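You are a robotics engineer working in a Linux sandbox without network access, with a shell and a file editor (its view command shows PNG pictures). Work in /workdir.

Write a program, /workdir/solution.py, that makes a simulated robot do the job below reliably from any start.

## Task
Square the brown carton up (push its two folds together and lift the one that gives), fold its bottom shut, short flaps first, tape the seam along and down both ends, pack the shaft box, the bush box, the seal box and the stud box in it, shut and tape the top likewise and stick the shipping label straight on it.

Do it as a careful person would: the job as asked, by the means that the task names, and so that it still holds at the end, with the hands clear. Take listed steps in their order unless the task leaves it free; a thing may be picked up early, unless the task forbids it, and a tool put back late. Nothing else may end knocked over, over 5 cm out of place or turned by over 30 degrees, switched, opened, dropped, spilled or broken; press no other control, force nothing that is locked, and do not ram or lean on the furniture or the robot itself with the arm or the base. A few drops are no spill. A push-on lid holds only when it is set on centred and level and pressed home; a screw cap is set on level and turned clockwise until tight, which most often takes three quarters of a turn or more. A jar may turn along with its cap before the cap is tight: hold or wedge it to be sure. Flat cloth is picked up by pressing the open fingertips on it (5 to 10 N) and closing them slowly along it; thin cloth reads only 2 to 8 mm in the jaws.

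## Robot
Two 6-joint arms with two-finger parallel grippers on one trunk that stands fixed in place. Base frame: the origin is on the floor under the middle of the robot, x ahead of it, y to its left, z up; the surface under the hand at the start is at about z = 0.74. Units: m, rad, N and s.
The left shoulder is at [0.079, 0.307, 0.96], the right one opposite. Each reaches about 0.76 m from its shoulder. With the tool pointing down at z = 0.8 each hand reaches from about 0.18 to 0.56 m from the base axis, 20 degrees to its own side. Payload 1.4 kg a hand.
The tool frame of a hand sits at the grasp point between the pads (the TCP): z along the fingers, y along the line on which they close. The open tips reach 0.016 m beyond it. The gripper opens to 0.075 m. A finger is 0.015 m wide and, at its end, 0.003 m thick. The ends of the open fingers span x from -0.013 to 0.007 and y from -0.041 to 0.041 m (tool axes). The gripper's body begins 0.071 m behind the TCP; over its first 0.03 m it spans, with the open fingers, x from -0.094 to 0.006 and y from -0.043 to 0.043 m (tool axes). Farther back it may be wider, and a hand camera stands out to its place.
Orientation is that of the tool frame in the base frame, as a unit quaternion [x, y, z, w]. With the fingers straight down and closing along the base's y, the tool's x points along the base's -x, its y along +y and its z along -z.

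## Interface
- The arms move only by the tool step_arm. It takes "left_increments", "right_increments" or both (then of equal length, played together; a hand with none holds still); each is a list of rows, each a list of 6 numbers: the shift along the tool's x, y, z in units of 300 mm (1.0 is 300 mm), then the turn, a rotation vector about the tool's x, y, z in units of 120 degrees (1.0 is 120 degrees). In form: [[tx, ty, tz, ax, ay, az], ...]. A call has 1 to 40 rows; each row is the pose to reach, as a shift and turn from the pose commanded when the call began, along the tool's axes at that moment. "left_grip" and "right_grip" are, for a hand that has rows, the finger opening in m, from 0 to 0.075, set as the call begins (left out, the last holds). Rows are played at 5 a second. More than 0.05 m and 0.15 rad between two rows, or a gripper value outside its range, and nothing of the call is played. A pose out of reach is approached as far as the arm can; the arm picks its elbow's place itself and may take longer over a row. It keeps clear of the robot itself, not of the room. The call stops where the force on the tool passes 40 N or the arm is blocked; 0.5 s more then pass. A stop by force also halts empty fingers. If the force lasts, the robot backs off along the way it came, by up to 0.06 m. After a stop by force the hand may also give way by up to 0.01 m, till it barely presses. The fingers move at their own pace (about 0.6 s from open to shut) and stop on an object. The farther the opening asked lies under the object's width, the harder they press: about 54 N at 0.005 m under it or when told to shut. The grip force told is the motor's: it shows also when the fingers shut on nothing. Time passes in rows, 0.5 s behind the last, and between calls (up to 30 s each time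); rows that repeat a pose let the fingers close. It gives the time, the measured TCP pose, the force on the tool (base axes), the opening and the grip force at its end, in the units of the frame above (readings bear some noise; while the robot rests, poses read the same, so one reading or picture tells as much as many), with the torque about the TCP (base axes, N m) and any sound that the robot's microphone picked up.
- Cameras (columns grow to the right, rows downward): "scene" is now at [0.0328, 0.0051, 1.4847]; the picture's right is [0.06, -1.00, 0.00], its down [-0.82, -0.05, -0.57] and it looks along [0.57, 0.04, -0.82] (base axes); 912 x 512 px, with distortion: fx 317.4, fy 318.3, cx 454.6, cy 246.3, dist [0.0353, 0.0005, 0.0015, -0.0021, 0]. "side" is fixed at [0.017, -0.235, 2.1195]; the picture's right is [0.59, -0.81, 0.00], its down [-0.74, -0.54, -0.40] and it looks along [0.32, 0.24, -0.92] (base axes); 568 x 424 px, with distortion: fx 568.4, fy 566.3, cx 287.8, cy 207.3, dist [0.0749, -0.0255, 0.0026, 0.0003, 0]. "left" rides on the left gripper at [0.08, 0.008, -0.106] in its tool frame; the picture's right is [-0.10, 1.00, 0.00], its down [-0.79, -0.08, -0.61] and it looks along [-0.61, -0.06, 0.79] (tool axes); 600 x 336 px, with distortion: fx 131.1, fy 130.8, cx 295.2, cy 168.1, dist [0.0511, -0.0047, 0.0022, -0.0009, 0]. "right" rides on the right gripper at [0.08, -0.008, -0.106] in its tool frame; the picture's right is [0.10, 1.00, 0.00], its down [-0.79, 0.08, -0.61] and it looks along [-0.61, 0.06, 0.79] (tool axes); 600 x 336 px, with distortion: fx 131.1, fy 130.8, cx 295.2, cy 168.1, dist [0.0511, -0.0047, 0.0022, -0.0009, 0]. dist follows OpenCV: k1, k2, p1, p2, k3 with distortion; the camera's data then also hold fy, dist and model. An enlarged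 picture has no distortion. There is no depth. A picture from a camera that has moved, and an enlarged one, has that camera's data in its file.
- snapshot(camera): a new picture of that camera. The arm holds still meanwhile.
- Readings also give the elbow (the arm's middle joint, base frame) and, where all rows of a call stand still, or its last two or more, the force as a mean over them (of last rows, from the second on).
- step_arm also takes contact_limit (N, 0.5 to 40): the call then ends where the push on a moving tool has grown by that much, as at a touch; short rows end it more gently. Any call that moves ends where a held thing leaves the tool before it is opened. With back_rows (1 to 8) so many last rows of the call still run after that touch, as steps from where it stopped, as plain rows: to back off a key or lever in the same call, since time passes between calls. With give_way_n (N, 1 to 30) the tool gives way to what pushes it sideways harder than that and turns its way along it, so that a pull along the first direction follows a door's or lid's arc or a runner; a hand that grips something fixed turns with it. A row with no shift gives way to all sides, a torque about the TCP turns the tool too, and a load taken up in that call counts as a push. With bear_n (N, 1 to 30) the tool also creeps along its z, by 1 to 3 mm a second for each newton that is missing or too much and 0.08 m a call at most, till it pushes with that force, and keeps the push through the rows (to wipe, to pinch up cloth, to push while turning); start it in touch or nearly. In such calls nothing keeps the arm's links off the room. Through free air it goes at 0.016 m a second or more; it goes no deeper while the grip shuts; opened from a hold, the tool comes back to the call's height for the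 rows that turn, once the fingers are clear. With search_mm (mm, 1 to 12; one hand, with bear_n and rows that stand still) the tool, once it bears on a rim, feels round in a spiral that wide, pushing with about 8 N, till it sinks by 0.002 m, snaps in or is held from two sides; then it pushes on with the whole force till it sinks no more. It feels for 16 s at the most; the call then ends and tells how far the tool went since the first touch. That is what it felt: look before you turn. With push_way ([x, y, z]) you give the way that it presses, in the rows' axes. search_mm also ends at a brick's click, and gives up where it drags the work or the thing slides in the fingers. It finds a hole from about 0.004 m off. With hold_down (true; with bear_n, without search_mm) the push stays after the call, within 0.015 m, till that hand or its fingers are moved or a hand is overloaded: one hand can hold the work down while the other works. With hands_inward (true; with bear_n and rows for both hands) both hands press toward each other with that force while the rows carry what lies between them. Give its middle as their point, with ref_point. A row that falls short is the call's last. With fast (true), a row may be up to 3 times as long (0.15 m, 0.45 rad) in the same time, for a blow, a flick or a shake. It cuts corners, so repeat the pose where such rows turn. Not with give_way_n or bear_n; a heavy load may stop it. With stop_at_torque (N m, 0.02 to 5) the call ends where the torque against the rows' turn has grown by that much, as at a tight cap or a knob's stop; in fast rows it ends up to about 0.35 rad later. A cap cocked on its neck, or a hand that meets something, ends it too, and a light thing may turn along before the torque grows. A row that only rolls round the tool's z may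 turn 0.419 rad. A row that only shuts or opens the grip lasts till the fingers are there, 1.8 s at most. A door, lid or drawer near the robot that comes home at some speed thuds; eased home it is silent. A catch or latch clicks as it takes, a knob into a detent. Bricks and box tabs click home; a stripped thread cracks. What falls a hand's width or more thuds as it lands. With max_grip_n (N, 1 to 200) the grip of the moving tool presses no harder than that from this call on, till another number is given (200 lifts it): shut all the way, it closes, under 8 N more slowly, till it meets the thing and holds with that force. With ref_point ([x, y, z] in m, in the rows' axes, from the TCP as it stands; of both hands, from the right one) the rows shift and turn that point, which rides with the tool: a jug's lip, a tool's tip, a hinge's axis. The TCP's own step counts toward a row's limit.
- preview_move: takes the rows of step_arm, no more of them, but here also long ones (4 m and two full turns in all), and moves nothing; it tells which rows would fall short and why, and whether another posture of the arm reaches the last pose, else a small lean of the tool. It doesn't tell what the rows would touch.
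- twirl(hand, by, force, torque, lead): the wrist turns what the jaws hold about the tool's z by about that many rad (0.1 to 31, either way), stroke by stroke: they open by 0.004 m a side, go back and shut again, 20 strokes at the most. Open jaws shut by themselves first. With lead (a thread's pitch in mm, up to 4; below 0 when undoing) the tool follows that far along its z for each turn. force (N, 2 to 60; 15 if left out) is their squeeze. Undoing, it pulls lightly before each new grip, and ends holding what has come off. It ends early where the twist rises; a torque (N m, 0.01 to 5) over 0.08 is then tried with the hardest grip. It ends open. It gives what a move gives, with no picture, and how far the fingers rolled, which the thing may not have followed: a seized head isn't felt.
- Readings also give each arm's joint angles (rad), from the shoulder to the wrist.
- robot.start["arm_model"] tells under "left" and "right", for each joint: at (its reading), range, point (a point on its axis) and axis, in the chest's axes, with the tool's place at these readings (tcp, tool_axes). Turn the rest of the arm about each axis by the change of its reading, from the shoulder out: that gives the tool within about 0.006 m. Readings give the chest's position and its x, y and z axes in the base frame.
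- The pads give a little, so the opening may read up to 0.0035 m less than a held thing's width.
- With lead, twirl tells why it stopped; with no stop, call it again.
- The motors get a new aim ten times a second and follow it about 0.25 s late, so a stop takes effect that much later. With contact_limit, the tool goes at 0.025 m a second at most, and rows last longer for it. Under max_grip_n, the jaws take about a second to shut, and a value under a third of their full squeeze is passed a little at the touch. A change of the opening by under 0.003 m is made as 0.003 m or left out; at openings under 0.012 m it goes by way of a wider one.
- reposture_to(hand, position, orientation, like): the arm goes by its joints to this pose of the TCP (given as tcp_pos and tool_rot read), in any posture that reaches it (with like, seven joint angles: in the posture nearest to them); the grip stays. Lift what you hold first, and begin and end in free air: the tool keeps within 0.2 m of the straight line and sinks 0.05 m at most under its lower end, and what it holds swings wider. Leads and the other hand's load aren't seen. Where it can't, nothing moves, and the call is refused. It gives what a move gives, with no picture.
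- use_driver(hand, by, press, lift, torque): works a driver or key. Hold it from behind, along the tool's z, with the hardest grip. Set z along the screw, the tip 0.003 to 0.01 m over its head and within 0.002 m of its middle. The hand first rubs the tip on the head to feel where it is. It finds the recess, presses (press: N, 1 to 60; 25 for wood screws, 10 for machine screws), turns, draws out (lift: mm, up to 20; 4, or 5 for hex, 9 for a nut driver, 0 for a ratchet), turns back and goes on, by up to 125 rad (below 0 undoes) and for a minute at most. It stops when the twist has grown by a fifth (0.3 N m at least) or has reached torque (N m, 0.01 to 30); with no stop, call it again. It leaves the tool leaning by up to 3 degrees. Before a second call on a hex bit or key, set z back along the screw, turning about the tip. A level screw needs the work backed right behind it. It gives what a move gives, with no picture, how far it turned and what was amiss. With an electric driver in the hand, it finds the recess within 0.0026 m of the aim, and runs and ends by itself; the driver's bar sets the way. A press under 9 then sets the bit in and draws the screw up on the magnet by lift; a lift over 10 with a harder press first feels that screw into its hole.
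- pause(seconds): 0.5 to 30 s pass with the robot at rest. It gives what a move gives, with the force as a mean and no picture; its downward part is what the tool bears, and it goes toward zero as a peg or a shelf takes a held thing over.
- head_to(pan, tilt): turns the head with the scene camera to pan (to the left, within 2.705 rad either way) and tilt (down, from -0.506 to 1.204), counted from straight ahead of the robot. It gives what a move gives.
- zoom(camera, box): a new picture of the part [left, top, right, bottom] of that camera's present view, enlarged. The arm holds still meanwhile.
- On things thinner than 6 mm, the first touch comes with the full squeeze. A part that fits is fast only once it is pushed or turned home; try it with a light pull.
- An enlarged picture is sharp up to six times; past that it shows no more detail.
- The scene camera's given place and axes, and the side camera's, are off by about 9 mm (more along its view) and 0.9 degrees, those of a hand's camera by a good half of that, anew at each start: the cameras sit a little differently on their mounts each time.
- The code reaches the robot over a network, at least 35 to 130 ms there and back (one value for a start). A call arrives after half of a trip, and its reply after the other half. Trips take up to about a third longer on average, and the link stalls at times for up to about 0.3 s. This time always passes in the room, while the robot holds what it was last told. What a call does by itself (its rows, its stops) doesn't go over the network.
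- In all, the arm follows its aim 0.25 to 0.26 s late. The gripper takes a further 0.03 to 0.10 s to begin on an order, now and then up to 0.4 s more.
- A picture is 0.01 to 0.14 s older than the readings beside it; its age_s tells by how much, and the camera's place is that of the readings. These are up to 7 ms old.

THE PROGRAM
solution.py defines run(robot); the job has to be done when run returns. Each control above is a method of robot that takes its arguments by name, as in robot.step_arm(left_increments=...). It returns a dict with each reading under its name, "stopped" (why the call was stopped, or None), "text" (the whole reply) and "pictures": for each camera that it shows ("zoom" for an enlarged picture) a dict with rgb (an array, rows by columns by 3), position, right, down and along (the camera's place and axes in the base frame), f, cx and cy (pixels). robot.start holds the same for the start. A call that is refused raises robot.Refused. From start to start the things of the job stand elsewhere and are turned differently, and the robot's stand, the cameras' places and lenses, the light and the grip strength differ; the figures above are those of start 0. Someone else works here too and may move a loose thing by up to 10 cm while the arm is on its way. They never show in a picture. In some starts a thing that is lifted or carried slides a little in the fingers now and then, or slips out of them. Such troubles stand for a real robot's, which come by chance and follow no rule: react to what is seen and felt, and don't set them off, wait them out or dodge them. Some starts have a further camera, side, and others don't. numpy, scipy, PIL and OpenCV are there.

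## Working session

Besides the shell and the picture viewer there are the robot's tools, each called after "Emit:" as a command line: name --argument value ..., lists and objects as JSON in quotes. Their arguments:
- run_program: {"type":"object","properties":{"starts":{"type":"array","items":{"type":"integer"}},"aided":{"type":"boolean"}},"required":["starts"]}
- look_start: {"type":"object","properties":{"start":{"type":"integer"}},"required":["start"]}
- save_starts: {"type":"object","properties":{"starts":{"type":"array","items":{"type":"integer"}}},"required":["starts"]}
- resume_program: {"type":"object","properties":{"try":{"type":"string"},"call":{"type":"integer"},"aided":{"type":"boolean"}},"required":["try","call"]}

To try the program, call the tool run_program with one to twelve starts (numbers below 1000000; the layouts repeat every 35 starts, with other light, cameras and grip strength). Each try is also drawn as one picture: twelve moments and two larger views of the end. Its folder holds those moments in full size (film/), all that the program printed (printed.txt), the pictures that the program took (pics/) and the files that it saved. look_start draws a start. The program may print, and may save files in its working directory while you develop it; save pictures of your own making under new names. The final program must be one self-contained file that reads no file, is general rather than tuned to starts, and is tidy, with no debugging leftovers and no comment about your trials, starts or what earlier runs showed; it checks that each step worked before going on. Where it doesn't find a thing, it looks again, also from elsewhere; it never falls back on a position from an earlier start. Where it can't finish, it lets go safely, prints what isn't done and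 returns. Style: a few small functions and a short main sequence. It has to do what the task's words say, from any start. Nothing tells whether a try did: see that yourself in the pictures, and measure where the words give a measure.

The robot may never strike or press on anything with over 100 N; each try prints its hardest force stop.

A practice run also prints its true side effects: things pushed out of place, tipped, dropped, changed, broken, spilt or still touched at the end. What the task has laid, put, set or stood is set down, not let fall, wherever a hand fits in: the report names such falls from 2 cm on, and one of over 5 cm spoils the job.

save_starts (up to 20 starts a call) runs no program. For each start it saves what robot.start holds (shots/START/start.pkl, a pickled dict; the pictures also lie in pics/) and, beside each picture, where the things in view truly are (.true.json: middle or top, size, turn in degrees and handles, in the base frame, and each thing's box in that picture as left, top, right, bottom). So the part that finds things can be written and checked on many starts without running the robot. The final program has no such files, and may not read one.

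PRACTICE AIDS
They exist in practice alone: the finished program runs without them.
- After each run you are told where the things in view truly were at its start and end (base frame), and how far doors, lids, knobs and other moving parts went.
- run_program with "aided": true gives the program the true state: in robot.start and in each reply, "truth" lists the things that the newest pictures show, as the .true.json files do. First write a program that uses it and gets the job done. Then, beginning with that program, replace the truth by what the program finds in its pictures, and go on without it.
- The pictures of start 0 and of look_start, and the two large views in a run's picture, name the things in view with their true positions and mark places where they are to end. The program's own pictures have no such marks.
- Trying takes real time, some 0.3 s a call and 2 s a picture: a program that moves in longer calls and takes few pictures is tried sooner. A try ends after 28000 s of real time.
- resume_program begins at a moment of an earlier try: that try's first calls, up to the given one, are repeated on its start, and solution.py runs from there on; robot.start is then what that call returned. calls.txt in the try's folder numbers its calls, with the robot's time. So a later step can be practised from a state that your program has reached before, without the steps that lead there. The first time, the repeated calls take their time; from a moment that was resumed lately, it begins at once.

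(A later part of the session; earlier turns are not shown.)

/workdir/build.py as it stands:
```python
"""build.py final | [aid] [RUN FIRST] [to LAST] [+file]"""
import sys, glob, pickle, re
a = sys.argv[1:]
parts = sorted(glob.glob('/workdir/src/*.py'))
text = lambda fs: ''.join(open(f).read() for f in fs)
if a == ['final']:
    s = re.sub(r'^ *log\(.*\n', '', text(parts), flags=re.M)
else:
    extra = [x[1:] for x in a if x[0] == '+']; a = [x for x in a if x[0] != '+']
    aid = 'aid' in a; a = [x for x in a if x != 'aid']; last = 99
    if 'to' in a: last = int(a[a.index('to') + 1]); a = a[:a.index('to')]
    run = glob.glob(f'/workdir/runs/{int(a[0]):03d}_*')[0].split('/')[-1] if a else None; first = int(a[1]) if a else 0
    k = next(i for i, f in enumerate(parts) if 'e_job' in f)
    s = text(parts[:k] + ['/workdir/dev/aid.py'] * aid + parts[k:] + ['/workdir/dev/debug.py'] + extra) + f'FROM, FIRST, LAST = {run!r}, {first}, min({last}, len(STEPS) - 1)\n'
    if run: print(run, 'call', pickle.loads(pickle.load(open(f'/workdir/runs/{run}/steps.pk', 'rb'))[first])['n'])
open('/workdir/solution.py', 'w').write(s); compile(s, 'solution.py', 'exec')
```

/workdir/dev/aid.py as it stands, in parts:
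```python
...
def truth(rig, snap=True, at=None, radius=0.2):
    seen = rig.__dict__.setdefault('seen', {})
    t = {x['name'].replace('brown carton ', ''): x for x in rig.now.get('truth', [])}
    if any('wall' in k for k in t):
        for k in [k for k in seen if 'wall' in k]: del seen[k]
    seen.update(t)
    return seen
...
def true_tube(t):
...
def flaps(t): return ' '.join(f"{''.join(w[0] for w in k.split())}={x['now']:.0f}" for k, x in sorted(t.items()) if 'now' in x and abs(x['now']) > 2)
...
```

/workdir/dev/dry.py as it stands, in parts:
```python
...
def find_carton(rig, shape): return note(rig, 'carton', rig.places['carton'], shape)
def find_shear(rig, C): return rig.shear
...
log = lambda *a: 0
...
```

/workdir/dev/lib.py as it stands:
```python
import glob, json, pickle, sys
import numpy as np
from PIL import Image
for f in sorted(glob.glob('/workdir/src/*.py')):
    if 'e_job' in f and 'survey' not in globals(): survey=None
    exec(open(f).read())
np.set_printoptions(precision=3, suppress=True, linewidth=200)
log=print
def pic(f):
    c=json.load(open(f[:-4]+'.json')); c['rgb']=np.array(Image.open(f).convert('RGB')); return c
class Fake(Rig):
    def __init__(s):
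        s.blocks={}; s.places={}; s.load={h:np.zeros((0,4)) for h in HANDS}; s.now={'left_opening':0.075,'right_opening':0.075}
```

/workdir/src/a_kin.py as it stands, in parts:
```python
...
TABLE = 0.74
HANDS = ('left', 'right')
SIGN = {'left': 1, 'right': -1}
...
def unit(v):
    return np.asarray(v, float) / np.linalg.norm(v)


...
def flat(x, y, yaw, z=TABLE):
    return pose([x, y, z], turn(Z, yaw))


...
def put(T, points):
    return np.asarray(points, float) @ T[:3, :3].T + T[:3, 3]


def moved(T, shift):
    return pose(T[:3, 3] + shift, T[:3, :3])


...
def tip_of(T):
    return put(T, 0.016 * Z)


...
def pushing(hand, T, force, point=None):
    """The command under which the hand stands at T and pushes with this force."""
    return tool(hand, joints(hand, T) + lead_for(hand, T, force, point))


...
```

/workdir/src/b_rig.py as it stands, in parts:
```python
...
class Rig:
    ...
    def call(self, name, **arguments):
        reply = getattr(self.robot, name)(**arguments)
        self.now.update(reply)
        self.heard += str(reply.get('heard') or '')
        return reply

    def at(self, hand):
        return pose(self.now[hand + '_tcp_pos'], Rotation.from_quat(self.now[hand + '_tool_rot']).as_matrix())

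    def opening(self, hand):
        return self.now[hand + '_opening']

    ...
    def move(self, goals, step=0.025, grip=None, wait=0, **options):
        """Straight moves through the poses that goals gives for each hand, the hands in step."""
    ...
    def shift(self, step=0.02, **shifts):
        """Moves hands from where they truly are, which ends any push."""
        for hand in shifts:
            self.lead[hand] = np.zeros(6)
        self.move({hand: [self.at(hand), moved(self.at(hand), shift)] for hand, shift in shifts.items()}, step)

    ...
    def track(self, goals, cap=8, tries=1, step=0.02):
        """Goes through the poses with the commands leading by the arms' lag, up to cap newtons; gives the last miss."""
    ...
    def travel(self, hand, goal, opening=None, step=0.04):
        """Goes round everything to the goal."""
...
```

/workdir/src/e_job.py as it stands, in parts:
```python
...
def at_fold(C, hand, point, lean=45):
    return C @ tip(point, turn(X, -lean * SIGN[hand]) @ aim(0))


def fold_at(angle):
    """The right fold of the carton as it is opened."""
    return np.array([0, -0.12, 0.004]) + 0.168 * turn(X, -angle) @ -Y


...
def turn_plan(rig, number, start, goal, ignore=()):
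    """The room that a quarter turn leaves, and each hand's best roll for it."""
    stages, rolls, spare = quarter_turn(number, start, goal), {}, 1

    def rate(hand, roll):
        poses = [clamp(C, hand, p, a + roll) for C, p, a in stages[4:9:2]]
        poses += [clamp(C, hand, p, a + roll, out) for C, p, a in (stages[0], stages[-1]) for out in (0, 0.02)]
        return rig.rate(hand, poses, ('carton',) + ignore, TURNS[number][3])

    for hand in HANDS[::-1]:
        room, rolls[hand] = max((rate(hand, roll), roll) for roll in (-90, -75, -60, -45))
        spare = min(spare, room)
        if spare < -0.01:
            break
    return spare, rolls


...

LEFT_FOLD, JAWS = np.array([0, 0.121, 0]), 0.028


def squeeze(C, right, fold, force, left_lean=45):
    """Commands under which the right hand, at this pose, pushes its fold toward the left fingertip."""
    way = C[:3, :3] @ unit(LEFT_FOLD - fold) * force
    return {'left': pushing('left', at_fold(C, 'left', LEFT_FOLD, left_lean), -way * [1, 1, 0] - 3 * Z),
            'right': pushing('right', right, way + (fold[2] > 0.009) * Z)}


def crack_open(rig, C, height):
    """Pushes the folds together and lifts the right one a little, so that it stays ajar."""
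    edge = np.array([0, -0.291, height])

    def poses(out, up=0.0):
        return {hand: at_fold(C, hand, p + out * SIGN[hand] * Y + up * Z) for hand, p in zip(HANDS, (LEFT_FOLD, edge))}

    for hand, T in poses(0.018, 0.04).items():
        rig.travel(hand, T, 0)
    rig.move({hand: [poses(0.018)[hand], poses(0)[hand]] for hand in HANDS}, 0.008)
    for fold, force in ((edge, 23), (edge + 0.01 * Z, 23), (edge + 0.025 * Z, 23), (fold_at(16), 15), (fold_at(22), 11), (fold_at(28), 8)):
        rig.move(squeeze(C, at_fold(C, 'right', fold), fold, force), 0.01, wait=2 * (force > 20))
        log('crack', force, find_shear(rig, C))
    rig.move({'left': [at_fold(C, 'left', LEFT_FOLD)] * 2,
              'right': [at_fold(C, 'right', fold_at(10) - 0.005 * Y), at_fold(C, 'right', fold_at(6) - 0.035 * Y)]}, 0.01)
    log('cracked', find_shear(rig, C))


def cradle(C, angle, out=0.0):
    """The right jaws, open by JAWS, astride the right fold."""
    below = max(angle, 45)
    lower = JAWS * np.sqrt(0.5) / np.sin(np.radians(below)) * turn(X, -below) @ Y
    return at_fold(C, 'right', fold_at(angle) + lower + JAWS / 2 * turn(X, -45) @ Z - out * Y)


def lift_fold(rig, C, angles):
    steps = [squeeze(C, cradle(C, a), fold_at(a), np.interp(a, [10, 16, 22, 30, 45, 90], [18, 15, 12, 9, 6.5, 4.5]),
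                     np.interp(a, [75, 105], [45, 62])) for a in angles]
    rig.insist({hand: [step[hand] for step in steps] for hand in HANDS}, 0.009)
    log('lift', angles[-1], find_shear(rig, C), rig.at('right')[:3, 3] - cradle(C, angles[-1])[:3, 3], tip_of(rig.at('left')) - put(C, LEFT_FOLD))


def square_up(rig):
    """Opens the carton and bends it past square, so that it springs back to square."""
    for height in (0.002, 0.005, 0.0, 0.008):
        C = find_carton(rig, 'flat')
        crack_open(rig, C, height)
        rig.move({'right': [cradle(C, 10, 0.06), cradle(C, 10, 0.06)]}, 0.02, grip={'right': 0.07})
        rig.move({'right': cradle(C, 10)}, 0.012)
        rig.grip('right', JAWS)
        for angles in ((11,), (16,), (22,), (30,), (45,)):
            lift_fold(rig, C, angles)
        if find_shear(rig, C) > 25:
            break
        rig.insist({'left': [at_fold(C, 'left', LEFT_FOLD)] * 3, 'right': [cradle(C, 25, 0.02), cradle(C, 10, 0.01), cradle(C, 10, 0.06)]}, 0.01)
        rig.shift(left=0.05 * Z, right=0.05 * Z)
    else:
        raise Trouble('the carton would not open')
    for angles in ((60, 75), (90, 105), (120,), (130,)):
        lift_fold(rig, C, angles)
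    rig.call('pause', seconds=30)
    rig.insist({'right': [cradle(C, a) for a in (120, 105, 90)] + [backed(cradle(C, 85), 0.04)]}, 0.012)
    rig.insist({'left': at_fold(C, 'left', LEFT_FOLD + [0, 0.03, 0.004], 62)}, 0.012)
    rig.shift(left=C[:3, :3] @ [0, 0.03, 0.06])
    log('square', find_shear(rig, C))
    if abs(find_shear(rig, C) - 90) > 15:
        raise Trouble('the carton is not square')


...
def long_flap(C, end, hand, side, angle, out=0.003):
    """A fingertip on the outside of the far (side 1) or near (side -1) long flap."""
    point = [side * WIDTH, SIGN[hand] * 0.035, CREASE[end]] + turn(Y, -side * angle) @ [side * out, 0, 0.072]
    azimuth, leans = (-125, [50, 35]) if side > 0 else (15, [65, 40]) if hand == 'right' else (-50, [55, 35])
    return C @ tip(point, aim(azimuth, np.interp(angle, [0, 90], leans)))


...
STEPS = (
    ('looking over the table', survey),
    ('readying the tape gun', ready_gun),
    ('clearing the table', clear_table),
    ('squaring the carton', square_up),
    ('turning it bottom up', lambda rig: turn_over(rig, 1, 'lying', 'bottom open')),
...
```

```bash
cd /workdir && python3 - <<'E'
import re
s=open('build.py').read()
s=s.replace("run = glob.glob(f'/workdir/runs/{int(a[0]):03d}_*')[0].split('/')[-1] if a else None","run = (a[0] if '_' in a[0] else glob.glob(f'/workdir/runs/{int(a[0]):03d}_*')[0].split('/')[-1]) if a else None")
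open('build.py','w').write(s)
s=open('src/e_job.py').read()
a=s.index("LEFT_FOLD, JAWS =");b=s.index("def cradle(")
s=s[:a]+'''LEFT_FOLD, JAWS = np.array([0, 0.121, 0]), 0.028


def squeeze(C, right, fold, force, left_lean=38, lift=1):
    """Commands under which the right hand, at this pose, pushes its fold toward the left fingertip."""
    way = C[:3, :3] @ unit(LEFT_FOLD - fold) * force
    return {'left': pushing('left', at_fold(C, 'left', LEFT_FOLD, left_lean), -way * [1, 1, 0] - 3 * Z),
            'right': pushing('right', right, way + lift * Z)}


def span(rig):
    return np.linalg.norm(tip_of(rig.at('left')) - tip_of(rig.at('right')))


def nudge(C, jaws, angle, out=0.0):
    """The right hand with its upper fingertip in the middle of the fold; at angle 0 the lower one is on the table."""
    reach = (jaws / 2 + 0.003) * np.sqrt(0.5)
    return at_fold(C, 'right', fold_at(angle) + [0, -0.002 - reach - out, reach - 0.006])


def meet_folds(rig, C, jaws, lean):
    """Slides the fingertips along the table up to the folds."""
    def poses(out):
        return {'left': at_fold(C, 'left', LEFT_FOLD + out * Y, lean), 'right': nudge(C, jaws, 0, out)}

    for hand, T in poses(0.02).items():
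        rig.travel(hand, moved(T, 0.03 * Z), jaws * (hand == 'right'))
    touch = squeeze(C, nudge(C, jaws, 0), fold_at(0), 8, lean, -2)
    rig.move({hand: [T, pushing(hand, T, -2 * Z), pushing(hand, poses(0)[hand], -2 * Z), touch[hand]] for hand, T in poses(0.02).items()}, 0.008)


def crack_open(rig, C, jaws, lean=38):
    """Pushes the folds together and lifts the right one a little, so that it stays ajar; False if the carton stayed flat."""
    meet_folds(rig, C, jaws, lean)
    before = span(rig)
    for angle, force in ((0, 24), (4, 24), (9, 22), (16, 15), (22, 11), (28, 8)):
        rig.move(squeeze(C, nudge(C, jaws, angle), fold_at(angle), force, lean, 1 if angle else -2), 0.01, wait=2 * (force > 20))
        log('crack', angle, force, find_shear(rig, C), round(1000 * (span(rig) - before), 1))
    gave = span(rig) < before - 0.006
    rig.move(squeeze(C, nudge(C, jaws, 14), fold_at(14), 6, lean), 0.01)
    rig.move({'left': [at_fold(C, 'left', LEFT_FOLD, lean)] * 2, 'right': [nudge(C, jaws, 3, 0.002), nudge(C, jaws, 5, 0.035)]}, 0.01)
    log('cracked', gave, find_shear(rig, C))
    return gave


'''+s[b:]
s=s.replace("np.interp(a, [75, 105], [45, 62])) for a in angles]","np.interp(a, [10, 30, 75, 105], [38, 45, 45, 62])) for a in angles]")
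s=s.replace("tip_of(rig.at('left')) - put(C, LEFT_FOLD))","tip_of(rig.at('left')) - put(C, LEFT_FOLD), round(span(rig), 3))")
s=s.replace('''    for height in (0.002, 0.005, 0.0, 0.008):
        C = find_carton(rig, 'flat')
        crack_open(rig, C, height)
''','''    for jaws in (0.009, 0.012, 0.006, 0):
        C = find_carton(rig, 'flat')
        if not crack_open(rig, C, jaws):
            rig.shift(left=0.05 * Z, right=0.05 * Z)
            continue
''')
a=s.index("    for hand in HANDS[::-1]:\n        rig.track({hand: [long_flap");b=s.index("    rig.call('pause', seconds=30)\n    rig.move({hand: [long_flap")
s=s[:a]+'''    first = {'left': 0, 'right': 30 * (end == 'top')}
    rig.track({hand: [long_flap(C, end, hand, SIGN[hand], first[hand], 0.015)] for hand in HANDS}, cap=3)
    for share in (0, 0.1, 0.2, 0.35, 0.5, 0.65, 0.8, 0.9, 1, 1):
        rig.track({hand: long_flap(C, end, hand, SIGN[hand], first[hand] + share * (88 - first[hand])) for hand in HANDS}, cap=10)
        log('long', share, flaps(truth(rig)), [rig.force(hand) for hand in HANDS], put(np.linalg.inv(C), true_tube(rig.seen)['c']))
'''+s[b:]
open('src/e_job.py','w').write(s)
E
cat > dev/x_crack.py <<'E'
def crack_trials(rig):
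    for w, lean in ((0, 45), (0.009, 45), (0.009, 35), (0.012, 35), (0.006, 35)):
        C = find_carton(rig, 'flat'); meet_folds(rig, C, w, lean); s = [find_shear(rig, C)]
        zs = [round(1000 * (tip_of(rig.at(h))[2] - TABLE), 1) for h in HANDS]; op = rig.opening('right')
        for F in (13, 18, 24):
            rig.move(squeeze(C, nudge(C, w, 0), fold_at(0), F, lean, -2), 0.01, wait=1)
            rig.move(squeeze(C, nudge(C, w, 4), fold_at(4), F, lean), 0.01, wait=2); s.append(find_shear(rig, C))
            if s[-1] > s[0] + 1.5: break
        log('TRIAL', w, lean, s, zs, op, rig.opening('right'))
        rig.move({'left': [at_fold(C, 'left', LEFT_FOLD, lean), at_fold(C, 'left', LEFT_FOLD + [0, 0.02, 0.01], lean)], 'right': [nudge(C, w, 0), nudge(C, w, 3, 0.02)]}, 0.01)
    square_up(rig)
def choose(rig): return STEPS[:3] + (('crack trials', crack_trials),) + STEPS[4:]
E
cat dev/dry.py | head -60; python3 build.py aid to 8 +dev/x_crack.py
```

```text
"""dry.py [noise] layouts... : runs the job on an ideal robot and reports reach and clearance."""
import sys, time, traceback, inspect
exec(open('/workdir/dev/lib.py').read())
exec('def true_tube' + open('/workdir/dev/aid.py').read().split('def true_tube')[1].split('def need')[0])
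def true_pose(x): return flat(*x['centre'][:2], x['yaw'], x['foot_top_z'][0])
def show(T): return f'({T[0,3]:.2f},{T[1,3]:.2f},{yaw_of(T):.0f})'
LAY = pickle.load(open('/workdir/dev/layouts.pk', 'rb'))
class Robot:
    def __init__(s, start):
        s.start = start; s.T = {h: pose(start[h + '_tcp_pos'], Rotation.from_quat(start[h + '_tool_rot']).as_matrix()) for h in HANDS}
        s.open = {h: 0.075 for h in HANDS}; s.t = 0; s.width = 0; s.worst = {}; s.cpu = time.process_time()
    def reply(s):
        r = {'stopped': None, 'time': s.t}
        for h in HANDS: r.update({h + '_tcp_pos': s.T[h][:3, 3], h + '_tool_rot': Rotation.from_matrix(s.T[h][:3, :3]).as_quat(), h + '_opening': s.open[h]})
        return r
    def flag(s, what, v):
        who = [f.function for f in inspect.stack(0)[2:9] if f.function not in ('call', 'play', 'move', 'step_arm', 'track', 'shift', '<lambda>', 'grip', 'wrapped')][:2]
        k = (what, '<'.join(who)); s.worst[k] = min(v, s.worst.get(k, 9))
    def step_arm(s, **a):
        rows = {}
        for h in HANDS:
            if h + '_grip' in a: s.open[h] = max(a[h + '_grip'], s.width if a[h + '_grip'] == 0 else 0)
            if h + '_increments' not in a: continue
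            inc = np.array(a[h + '_increments']); P = [s.T[h] @ pose(r[:3] * 0.3, Rotation.from_rotvec(r[3:] * np.radians(120)).as_matrix()) for r in inc]
            if any(d > 0.05 or g > 0.15 for d, g in map(gap, [s.T[h]] + P, P)): s.flag('STEP', -1)
            rows[h] = P; s.T[h] = P[-1]; n = len(P)
        balls = {}
        for h in HANDS:
            q = np.array([joints(h, T) for T in rows.get(h, [s.T[h]])]); balls[h] = arm_balls(h, q, s.rig.riding(h, s.open[h]))
            if h not in rows: continue
            m = np.minimum(q - LOW, HIGH - q).min(0)
            if m.min() < -0.03: s.flag(f'{h[0]} joint{m.argmin() + 1}', m.min())
            for name, bl in [('body', BODY)] + list(s.rig.blocks.items()):
                if name in ('carton', 'table') or name == s.target: continue
                c = clearance(balls[h], bl).min()
                if c < (-0.006 if name == 'body' else -0.002): s.flag(f'{h[0]} {name}', c)
        c = min(clearance(balls['left'][min(i, len(balls['left']) - 1)][None], [], balls['right'][min(i, len(balls['right']) - 1)])[0] for i in range(0, n, 2))
        if c < 0.005: s.flag('arms', c)
        s.t += n / 5 + 0.6; return s.reply()
    def pause(s, seconds): s.t += seconds; return s.reply()
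    def head_to(s, **a): s.t += 1; return s.reply()
def jitter(T, d, a): return pose(T[:3, 3] + NOISE * np.r_[RNG.uniform(-d, d, 2), 0], turn(Z, NOISE * RNG.uniform(-a, a)) @ T[:3, :3])
def find_gun(rig): return note(rig, 'gun', rig.places['gun'])
def find_box(rig, name): return note(rig, name, rig.places[name])
def find_carton(rig, shape): return note(rig, 'carton', rig.places['carton'], shape)
def find_shear(rig, C): return rig.shear
def find_roller(rig): return put(rig.at('right') @ np.linalg.inv(TAPING_GRASP), ROLLER)
def roller_report(*a): return ''
def find_label(rig): return rig.places['label']
def find_held_label(rig, P): return P
def wrap_fn(name, before=None, after=None):
    f = globals()[name]
    def wrapped(rig, *a, **k):
        if before: before(rig, *a)
        r = f(rig, *a, **k)
        if after: after(rig, *a)
        return r
    globals()[name] = wrapped
def _p(rig, hand, name, grasp, width, *a): rig.robot.width = width; rig.robot.target = name; rig.robot.count[name] = rig.robot.count.get(name, 0) + 1
wrap_fn('pick', _p, lambda rig, *a: setattr(rig.robot, 'width', 0))
```

Emit:
run_program --starts '[14,15,19,3,1]' --aided true

```text
start 14: the program ran to its end; ended at 531 s after 233 calls; force stops 1, the hardest at 40 N; side effects: sp gun is still touched; picture: runs/071_start14/film.png
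truly, at the start (base frame, m): shaft box middle [0.576, 0.382, 0.765], turned -171.0 degrees; brown carton inside top [0.401, 0.21, 0.828], turned -117.0 degrees; bush box middle [0.375, 0.497, 0.757], turned 113.0 degrees; seal box middle [0.524, 0.498, 0.753], turned -69.0 degrees; stud box middle [0.381, 0.392, 0.754], turned -59.0 degrees; shipping label middle [0.299, -0.366, 0.815], turned -81.0 degrees; brown carton back bottom flap middle [0.279, 0.082, 0.752], turned to 0.0 degrees (shut 90.0, open 0.0); brown carton back wall middle [0.363, 0.039, 0.752], turned to 178.0 degrees (shut 90.0, open 0.0); brown carton back top flap middle [0.446, -0.004, 0.752], turned to 0.0 degrees (shut 90.0, open 0.0); brown carton left bottom flap middle [0.377, 0.262, 0.749], turned to 0.0 degrees (shut 90.0, open 0.0); brown carton front bottom flap middle [0.357, 0.233, 0.742], turned to 0.0 degrees (shut 90.0, open 0.0); red tape gun middle [0.444, -0.16, 0.769], turned -6.0 degrees; brown carton left wall middle [0.457, 0.221, 0.749], turned to 2.0 degrees (shut 90.0, open 0.0); brown carton front top flap middle [0.524, 0.147, 0.742], turned to 0.0 degrees (shut 90.0, open 0.0); brown carton left top flap middle [0.537, 0.18, 0.749], turned to 0.0 degrees (shut 90.0, open 0.0); label feeder middle [0.325, -0.362, 0.777], turned -81.0 degrees
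truly, at the end (base frame, m): brown carton middle [0.346, 0.25, 0.801], turned 5.0 degrees; shaft box middle [0.576, 0.382, 0.765], turned -171.0 degrees; brown carton inside top [0.373, 0.297, 0.72], turned 5.0 degrees; bush box middle [0.375, 0.497, 0.757], turned 113.0 degrees; seal box middle [0.524, 0.498, 0.753], turned -69.0 degrees; stud box middle [0.421, 0.425, 0.754], turned 28.0 degrees; shipping label middle [0.299, -0.366, 0.815], turned -81.0 degrees; red tape gun middle [0.24, -0.087, 1.137], turned 7.0 degrees; brown carton front bottom flap middle [0.331, 0.337, 0.822], turned to -31.2 degrees (shut 90.0, open 0.0); brown carton left bottom flap middle [0.312, 0.336, 0.757], turned to 11.5 degrees (shut 90.0, open 0.0)
truly, parts that move: brown carton back bottom flap turns from 90 (shut) to 0 (open) degrees: 0 at the start, -6.6 to 3.3 on the way, -0.3 at the end; brown carton back wall turns from 90 (shut) to 0 (open) degrees: 178 at the start, 45 to 178 on the way, 147.4 at the end; brown carton back top flap turns from 90 (shut) to 0 (open) degrees: 0 at the start, -4.8 to 2.7 on the way, -0.2 at the end; brown carton left bottom flap turns from 90 (shut) to 0 (open) degrees: 0 at the start, 0 to 31.4 on the way, 11.5 at the end; brown carton front bottom flap turns from 90 (shut) to 0 (open) degrees: 0 at the start, -48.7 to 0.2 on the way, -31.2 at the end; brown carton left wall turns from 90 (shut) to 0 (open) degrees: 2 at the start, 2 to 135 on the way, 32.6 at the end; brown carton front top flap turns from 90 (shut) to 0 (open) degrees: 0 at the start, -7 to 2.2 on the way, -5.7 at the end; brown carton left top flap turns from 90 (shut) to 0 (open) degrees: 0 at the start, -0.1 to 3.1 on the way, -0.1 at the end

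start 15: the program ran to its end; ended at 271 s after 129 calls; force stops 2, the hardest at 40 N; side effects: none; picture: runs/071_start15/film.png
truly, at the start (base frame, m): shaft box middle [0.595, 0.473, 0.765], turned -133.0 degrees; brown carton inside top [0.365, 0.245, 0.828], turned -90.0 degrees; bush box middle [0.411, 0.516, 0.757], turned -74.0 degrees; seal box middle [0.301, 0.45, 0.753], turned -110.0 degrees; stud box middle [0.303, 0.558, 0.754], turned -137.0 degrees; shipping label middle [0.365, -0.31, 0.815], turned -90.0 degrees; brown carton back bottom flap middle [0.316, 0.075, 0.752], turned to 0.0 degrees (shut 90.0, open 0.0); brown carton left bottom flap middle [0.32, 0.28, 0.749], turned to 0.0 degrees (shut 90.0, open 0.0); brown carton back wall middle [0.41, 0.075, 0.752], turned to 178.0 degrees (shut 90.0, open 0.0); brown carton front bottom flap middle [0.316, 0.245, 0.742], turned to 0.0 degrees (shut 90.0, open 0.0); brown carton left wall middle [0.41, 0.28, 0.749], turned to 2.0 degrees (shut 90.0, open 0.0); red tape gun middle [0.429, -0.151, 0.769], turned 2.0 degrees; brown carton left top flap middle [0.5, 0.28, 0.749], turned to 0.0 degrees (shut 90.0, open 0.0); brown carton back top flap middle [0.504, 0.075, 0.752], turned to 0.0 degrees (shut 90.0, open 0.0); brown carton front top flap middle [0.504, 0.245, 0.742], turned to 0.0 degrees (shut 90.0, open 0.0); label feeder middle [0.391, -0.31, 0.777], turned -90.0 degrees
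truly, at the end (base frame, m): brown carton middle [0.397, 0.213, 0.742], turned -84.0 degrees; shaft box middle [0.595, 0.473, 0.765], turned -133.0 degrees; brown carton inside top [0.353, 0.208, 0.828], turned -84.0 degrees; bush box middle [0.405, 0.53, 0.757], turned -75.0 degrees; seal box middle [0.369, 0.629, 0.753], turned 151.0 degrees; stud box middle [0.303, 0.558, 0.754], turned -137.0 degrees; shipping label middle [0.365, -0.31, 0.815], turned -90.0 degrees; brown carton left wall middle [0.383, 0.34, 0.828], turned to 93.5 degrees (shut 90.0, open 0.0); brown carton right wall middle [0.41, 0.097, 0.829], turned to 93.5 degrees (shut 90.0, open 0.0); brown carton left bottom flap middle [0.294, 0.33, 0.828], turned to 0.1 degrees (shut 90.0, open 0.0); brown carton left top flap middle [0.473, 0.349, 0.828], turned to 1.3 degrees (shut 90.0, open 0.0); brown carton right bottom flap middle [0.321, 0.088, 0.828], turned to 0.0 degrees (shut 90.0, open 0.0); brown carton right top flap middle [0.499, 0.107, 0.828], turned to 0.3 degrees (shut 90.0, open 0.0); brown carton back wall middle [0.396, 0.224, 0.915], turned to 86.5 degrees (shut 90.0, open 0.0); brown carton back bottom flap middle [0.303, 0.213, 0.915], turned to 0.3 degrees (shut 90.0, open 0.0); brown carton back top flap middle [0.489, 0.234, 0.915], turned to 0.0 degrees (shut 90.0, open 0.0)
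truly, parts that move: brown carton back bottom flap turns from 90 (shut) to 0 (open) degrees: 0 at the start, 0 to 0.4 on the way, 0.3 at the end; brown carton left bottom flap turns from 90 (shut) to 0 (open) degrees: 0 at the start, 0 to 0.1 on the way, 0.1 at the end; brown carton back wall turns from 90 (shut) to 0 (open) degrees: 178 at the start, 45 to 178 on the way, 86.5 at the end; brown carton front bottom flap turns from 90 (shut) to 0 (open) degrees: 0 at the start, 0 to 0.2 on the way, 0.1 at the end; brown carton left wall turns from 90 (shut) to 0 (open) degrees: 2 at the start, 2 to 135 on the way, 93.5 at the end; brown carton left top flap turns from 90 (shut) to 0 (open) degrees: 0 at the start, -0.1 to 1.3 on the way, 1.3 at the end; brown carton back top flap turns from 90 (shut) to 0 (open) degrees: 0 at the start, 0 to 0.1 on the way, 0 at the end; brown carton front top flap turns from 90 (shut) to 0 (open) degrees: 0 at the start, 0 to 1.4 on the way, 1.2 at the end

start 19: the program ran to its end; ended at 580 s after 247 calls; force stops 2, the hardest at 40 N; side effects: none; picture: runs/071_start19/film.png
truly, at the start (base frame, m): brown carton middle [0.409, 0.086, 0.742], turned -83.0 degrees; shaft box middle [0.605, 0.214, 0.765], turned 2.0 degrees; brown carton inside top [0.364, 0.08, 0.828], turned -83.0 degrees; bush box middle [0.577, 0.379, 0.757], turned -39.0 degrees; seal box middle [0.347, 0.277, 0.753], turned -97.0 degrees; stud box middle [0.424, 0.415, 0.754], turned -112.0 degrees; shipping label middle [0.495, -0.45, 0.815], turned -90.0 degrees; brown carton back bottom flap middle [0.336, -0.095, 0.752], turned to 0.0 degrees (shut 90.0, open 0.0); brown carton front bottom flap middle [0.315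, 0.074, 0.742], turned to 0.0 degrees (shut 90.0, open 0.0); brown carton back wall middle [0.43, -0.083, 0.752], turned to 178.0 degrees (shut 90.0, open 0.0); brown carton left bottom flap middle [0.315, 0.109, 0.749], turned to 0.0 degrees (shut 90.0, open 0.0); brown carton left wall middle [0.404, 0.12, 0.749], turned to 2.0 degrees (shut 90.0, open 0.0); brown carton back top flap middle [0.523, -0.071, 0.752], turned to 0.0 degrees (shut 90.0, open 0.0); red tape gun middle [0.41, -0.273, 0.769], turned -10.0 degrees; brown carton front top flap middle [0.502, 0.097, 0.742], turned to 0.0 degrees (shut 90.0, open 0.0); brown carton left top flap middle [0.493, 0.132, 0.749], turned to 0.0 degrees (shut 90.0, open 0.0)
truly, at the end (base frame, m): brown carton middle [0.535, 0.0, 0.786], turned -93.0 degrees; shaft box middle [0.605, 0.214, 0.765], turned 2.0 degrees; brown carton inside top [0.438, 0.005, 0.789], turned -93.0 degrees; bush box middle [0.577, 0.379, 0.757], turned -39.0 degrees; seal box middle [0.3, 0.284, 0.753], turned 7.0 degrees; stud box middle [0.428, 0.427, 0.754], turned -122.0 degrees; shipping label middle [0.495, -0.45, 0.815], turned -90.0 degrees; brown carton left wall middle [0.466, 0.125, 0.828], turned to 89.5 degrees (shut 90.0, open 0.0); brown carton right wall middle [0.453, -0.118, 0.828], turned to 89.5 degrees (shut 90.0, open 0.0); brown carton left bottom flap middle [0.441, 0.083, 0.787], turned to 89.1 degrees (shut 90.0, open 0.0); brown carton right bottom flap middle [0.431, -0.074, 0.786], turned to 87.8 degrees (shut 90.0, open 0.0); brown carton right top flap middle [0.497, -0.121, 0.907], turned to -0.0 degrees (shut 90.0, open 0.0); brown carton left top flap middle [0.509, 0.122, 0.907], turned to 0.8 degrees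 (shut 90.0, open 0.0); brown carton back bottom flap middle [0.376, 0.007, 0.787], turned to 52.3 degrees (shut 90.0, open 0.0); brown carton back wall middle [0.384, 0.007, 0.871], turned to 90.5 degrees (shut 90.0, open 0.0); brown carton front bottom flap middle [0.467, 0.004, 0.742], turned to 60.9 degrees (shut 90.0, open 0.0)
truly, parts that move: brown carton back bottom flap turns from 90 (shut) to 0 (open) degrees: 0 at the start, -0.6 to 90.3 on the way, 52.3 at the end; brown carton front bottom flap turns from 90 (shut) to 0 (open) degrees: 0 at the start, 0 to 90.3 on the way, 60.9 at the end; brown carton back wall turns from 90 (shut) to 0 (open) degrees: 178 at the start, 45 to 178 on the way, 90.5 at the end; brown carton left bottom flap turns from 90 (shut) to 0 (open) degrees: 0 at the start, 0 to 152.1 on the way, 89.1 at the end; brown carton left wall turns from 90 (shut) to 0 (open) degrees: 2 at the start, 2 to 135 on the way, 89.5 at the end; brown carton back top flap turns from 90 (shut) to 0 (open) degrees: 0 at the start, -0.5 to 7.7 on the way, 7.2 at the end; brown carton front top flap turns from 90 (shut) to 0 (open) degrees: 0 at the start, -11.8 to 2.7 on the way, -1.3 at the end; brown carton left top flap turns from 90 (shut) to 0 (open) degrees: 0 at the start, 0 to 0.9 on the way, 0.8 at the end

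start 3: the program ran to its end; ended at 524 s after 229 calls; force stops 0; side effects: sp gun is still touched; picture: runs/071_start3/film.png
truly, at the start (base frame, m): brown carton middle [0.436, 0.145, 0.742], turned -78.0 degrees; shaft box middle [0.618, 0.419, 0.765], turned 118.0 degrees; brown carton inside top [0.392, 0.136, 0.828], turned -78.0 degrees; bush box middle [0.628, 0.264, 0.757], turned 91.0 degrees; seal box middle [0.397, 0.472, 0.753], turned -53.0 degrees; stud box middle [0.478, 0.339, 0.754], turned -141.0 degrees; shipping label middle [0.476, -0.45, 0.815], turned -97.0 degrees; brown carton back bottom flap middle [0.379, -0.04, 0.752], turned to 0.0 degrees (shut 90.0, open 0.0); brown carton front bottom flap middle [0.344, 0.126, 0.742], turned to 0.0 degrees (shut 90.0, open 0.0); brown carton left bottom flap middle [0.34, 0.161, 0.749], turned to 0.0 degrees (shut 90.0, open 0.0); brown carton back wall middle [0.471, -0.021, 0.752], turned to 178.0 degrees (shut 90.0, open 0.0); brown carton left wall middle [0.428, 0.18, 0.749], turned to 2.0 degrees (shut 90.0, open 0.0); brown carton back top flap middle [0.563, -0.001, 0.752], turned to 0.0 degrees (shut 90.0, open 0.0); red tape gun middle [0.466, -0.233, 0.769], turned 4.0 degrees; brown carton front top flap middle [0.527, 0.165, 0.742], turned to 0.0 degrees (shut 90.0, open 0.0); brown carton left top flap middle [0.516, 0.198, 0.749], turned to 0.0 degrees (shut 90.0, open 0.0)
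truly, at the end (base frame, m): brown carton middle [0.431, -0.041, 0.876], turned -25.0 degrees; shaft box middle [0.618, 0.419, 0.765], turned 118.0 degrees; brown carton inside top [0.468, 0.037, 0.921], turned -25.0 degrees; bush box middle [0.628, 0.264, 0.757], turned 91.0 degrees; seal box middle [0.397, 0.472, 0.753], turned -53.0 degrees; stud box middle [0.548, 0.376, 0.754], turned 121.0 degrees; shipping label middle [0.476, -0.45, 0.815], turned -97.0 degrees; red tape gun middle [0.278, 0.079, 1.117], turned -8.0 degrees; brown carton left bottom flap middle [0.394, 0.073, 0.924], turned to 88.9 degrees (shut 90.0, open 0.0); brown carton left wall middle [0.355, 0.09, 0.876], turned to 91.9 degrees (shut 90.0, open 0.0); brown carton front bottom flap middle [0.439, -0.025, 0.967], turned to 24.1 degrees (shut 90.0, open 0.0); brown carton back bottom flap middle [0.485, 0.087, 0.953], turned to 53.7 degrees (shut 90.0, open 0.0); brown carton back wall middle [0.499, 0.119, 0.876], turned to 88.1 degrees (shut 90.0, open 0.0); brown carton left top flap middle [0.356, 0.089, 0.787], turned to 1.2 degrees (shut 90.0, open 0.0); brown carton right bottom flap middle [0.536, 0.004, 0.924], turned to 89.5 degrees (shut 90.0, open 0.0); brown carton front top flap middle [0.432, -0.041, 0.783], turned to 0.5 degrees (shut 90.0, open 0.0)
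truly, parts that move: brown carton back bottom flap turns from 90 (shut) to 0 (open) degrees: 0 at the start, -1.2 to 91.2 on the way, 53.7 at the end; brown carton front bottom flap turns from 90 (shut) to 0 (open) degrees: 0 at the start, 0 to 85 on the way, 24.1 at the end; brown carton left bottom flap turns from 90 (shut) to 0 (open) degrees: 0 at the start, -1.3 to 144.2 on the way, 88.9 at the end; brown carton back wall turns from 90 (shut) to 0 (open) degrees: 178 at the start, 45 to 178 on the way, 88.1 at the end; brown carton left wall turns from 90 (shut) to 0 (open) degrees: 2 at the start, 2 to 135 on the way, 91.9 at the end; brown carton back top flap turns from 90 (shut) to 0 (open) degrees: 0 at the start, -2.3 to 3.7 on the way, 1.4 at the end; brown carton front top flap turns from 90 (shut) to 0 (open) degrees: 0 at the start, 0 to 1.7 on the way, 0.5 at the end; brown carton left top flap turns from 90 (shut) to 0 (open) degrees: 0 at the start, -1.3 to 3.4 on the way, 1.2 at the end

start 1: the program ran to its end; ended at 198 s after 101 calls; force stops 0; side effects: none; picture: runs/071_start1/film.png
truly, at the start (base frame, m): shaft box middle [0.628, 0.256, 0.765], turned 17.0 degrees; brown carton inside top [0.418, 0.046, 0.828], turned -92.0 degrees; bush box middle [0.725, 0.146, 0.757], turned -41.0 degrees; seal box middle [0.431, 0.351, 0.753], turned 72.0 degrees; stud box middle [0.412, 0.238, 0.754], turned 120.0 degrees; shipping label middle [0.54, -0.516, 0.815], turned -76.0 degrees; brown carton back bottom flap middle [0.363, -0.122, 0.752], turned to 0.0 degrees (shut 90.0, open 0.0); brown carton back wall middle [0.457, -0.125, 0.752], turned to 178.0 degrees (shut 90.0, open 0.0); brown carton left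 bottom flap middle [0.374, 0.083, 0.749], turned to 0.0 degrees (shut 90.0, open 0.0); brown carton front bottom flap middle [0.369, 0.048, 0.742], turned to 0.0 degrees (shut 90.0, open 0.0); brown carton left wall middle [0.464, 0.08, 0.749], turned to 2.0 degrees (shut 90.0, open 0.0); brown carton back top flap middle [0.55, -0.128, 0.752], turned to 0.0 degrees (shut 90.0, open 0.0); brown carton left top flap middle [0.553, 0.077, 0.749], turned to 0.0 degrees (shut 90.0, open 0.0); brown carton front top flap middle [0.556, 0.042, 0.742], turned to 0.0 degrees (shut 90.0, open 0.0); red tape gun middle [0.53, -0.33, 0.769], turned 7.0 degrees
truly, at the end (base frame, m): brown carton middle [0.462, 0.045, 0.742], turned -92.0 degrees; shaft box middle [0.628, 0.256, 0.765], turned 17.0 degrees; brown carton inside top [0.418, 0.046, 0.828], turned -92.0 degrees; bush box middle [0.727, 0.146, 0.757], turned -41.0 degrees; seal box middle [0.428, 0.374, 0.753], turned 0.0 degrees; stud box middle [0.348, 0.343, 0.754], turned 89.0 degrees; shipping label middle [0.54, -0.516, 0.815], turned -76.0 degrees; red tape gun middle [0.371, -0.57, 0.769], turned 75.0 degrees; brown carton left top flap middle [0.553, 0.077, 0.749], turned to 0.0 degrees (shut 90.0, open 0.0); brown carton front top flap middle [0.556, 0.042, 0.742], turned to -0.0 degrees (shut 90.0, open 0.0); label feeder middle [0.565, -0.51, 0.777], turned -76.0 degrees; spares carton leaflet middle [0.891, 0.018, 0.873], turned -90.0 degrees; brown carton left wall middle [0.464, 0.08, 0.749], turned to 2.0 degrees (shut 90.0, open 0.0); brown carton back top flap middle [0.55, -0.128, 0.752], turned to 0.0 degrees (shut 90.0, open 0.0); brown carton left bottom flap middle [0.374, 0.083, 0.749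], turned to 0.0 degrees (shut 90.0, open 0.0); brown carton front bottom flap middle [0.369, 0.048, 0.742], turned to 0.0 degrees (shut 90.0, open 0.0)
truly, parts that move: brown carton back bottom flap turns from 90 (shut) to 0 (open) degrees: 0 at the start, 0 to 0.4 on the way, 0.3 at the end; brown carton back wall turns from 90 (shut) to 0 (open) degrees: 178 at the start, 178 to 178 on the way, 178 at the end; brown carton left bottom flap turns from 90 (shut) to 0 (open) degrees: 0 at the start, 0 to 0 on the way, 0 at the end; brown carton front bottom flap turns from 90 (shut) to 0 (open) degrees: 0 at the start, 0 to 0 on the way, 0 at the end; brown carton left wall turns from 90 (shut) to 0 (open) degrees: 2 at the start, 2 to 2 on the way, 2 at the end; brown carton back top flap turns from 90 (shut) to 0 (open) degrees: 0 at the start, 0 to 0 on the way, 0 at the end; brown carton left top flap turns from 90 (shut) to 0 (open) degrees: 0 at the start, 0 to 0 on the way, 0 at the end; brown carton front top flap turns from 90 (shut) to 0 (open) degrees: 0 at the start, 0 to 0 on the way, -0 at the end
```

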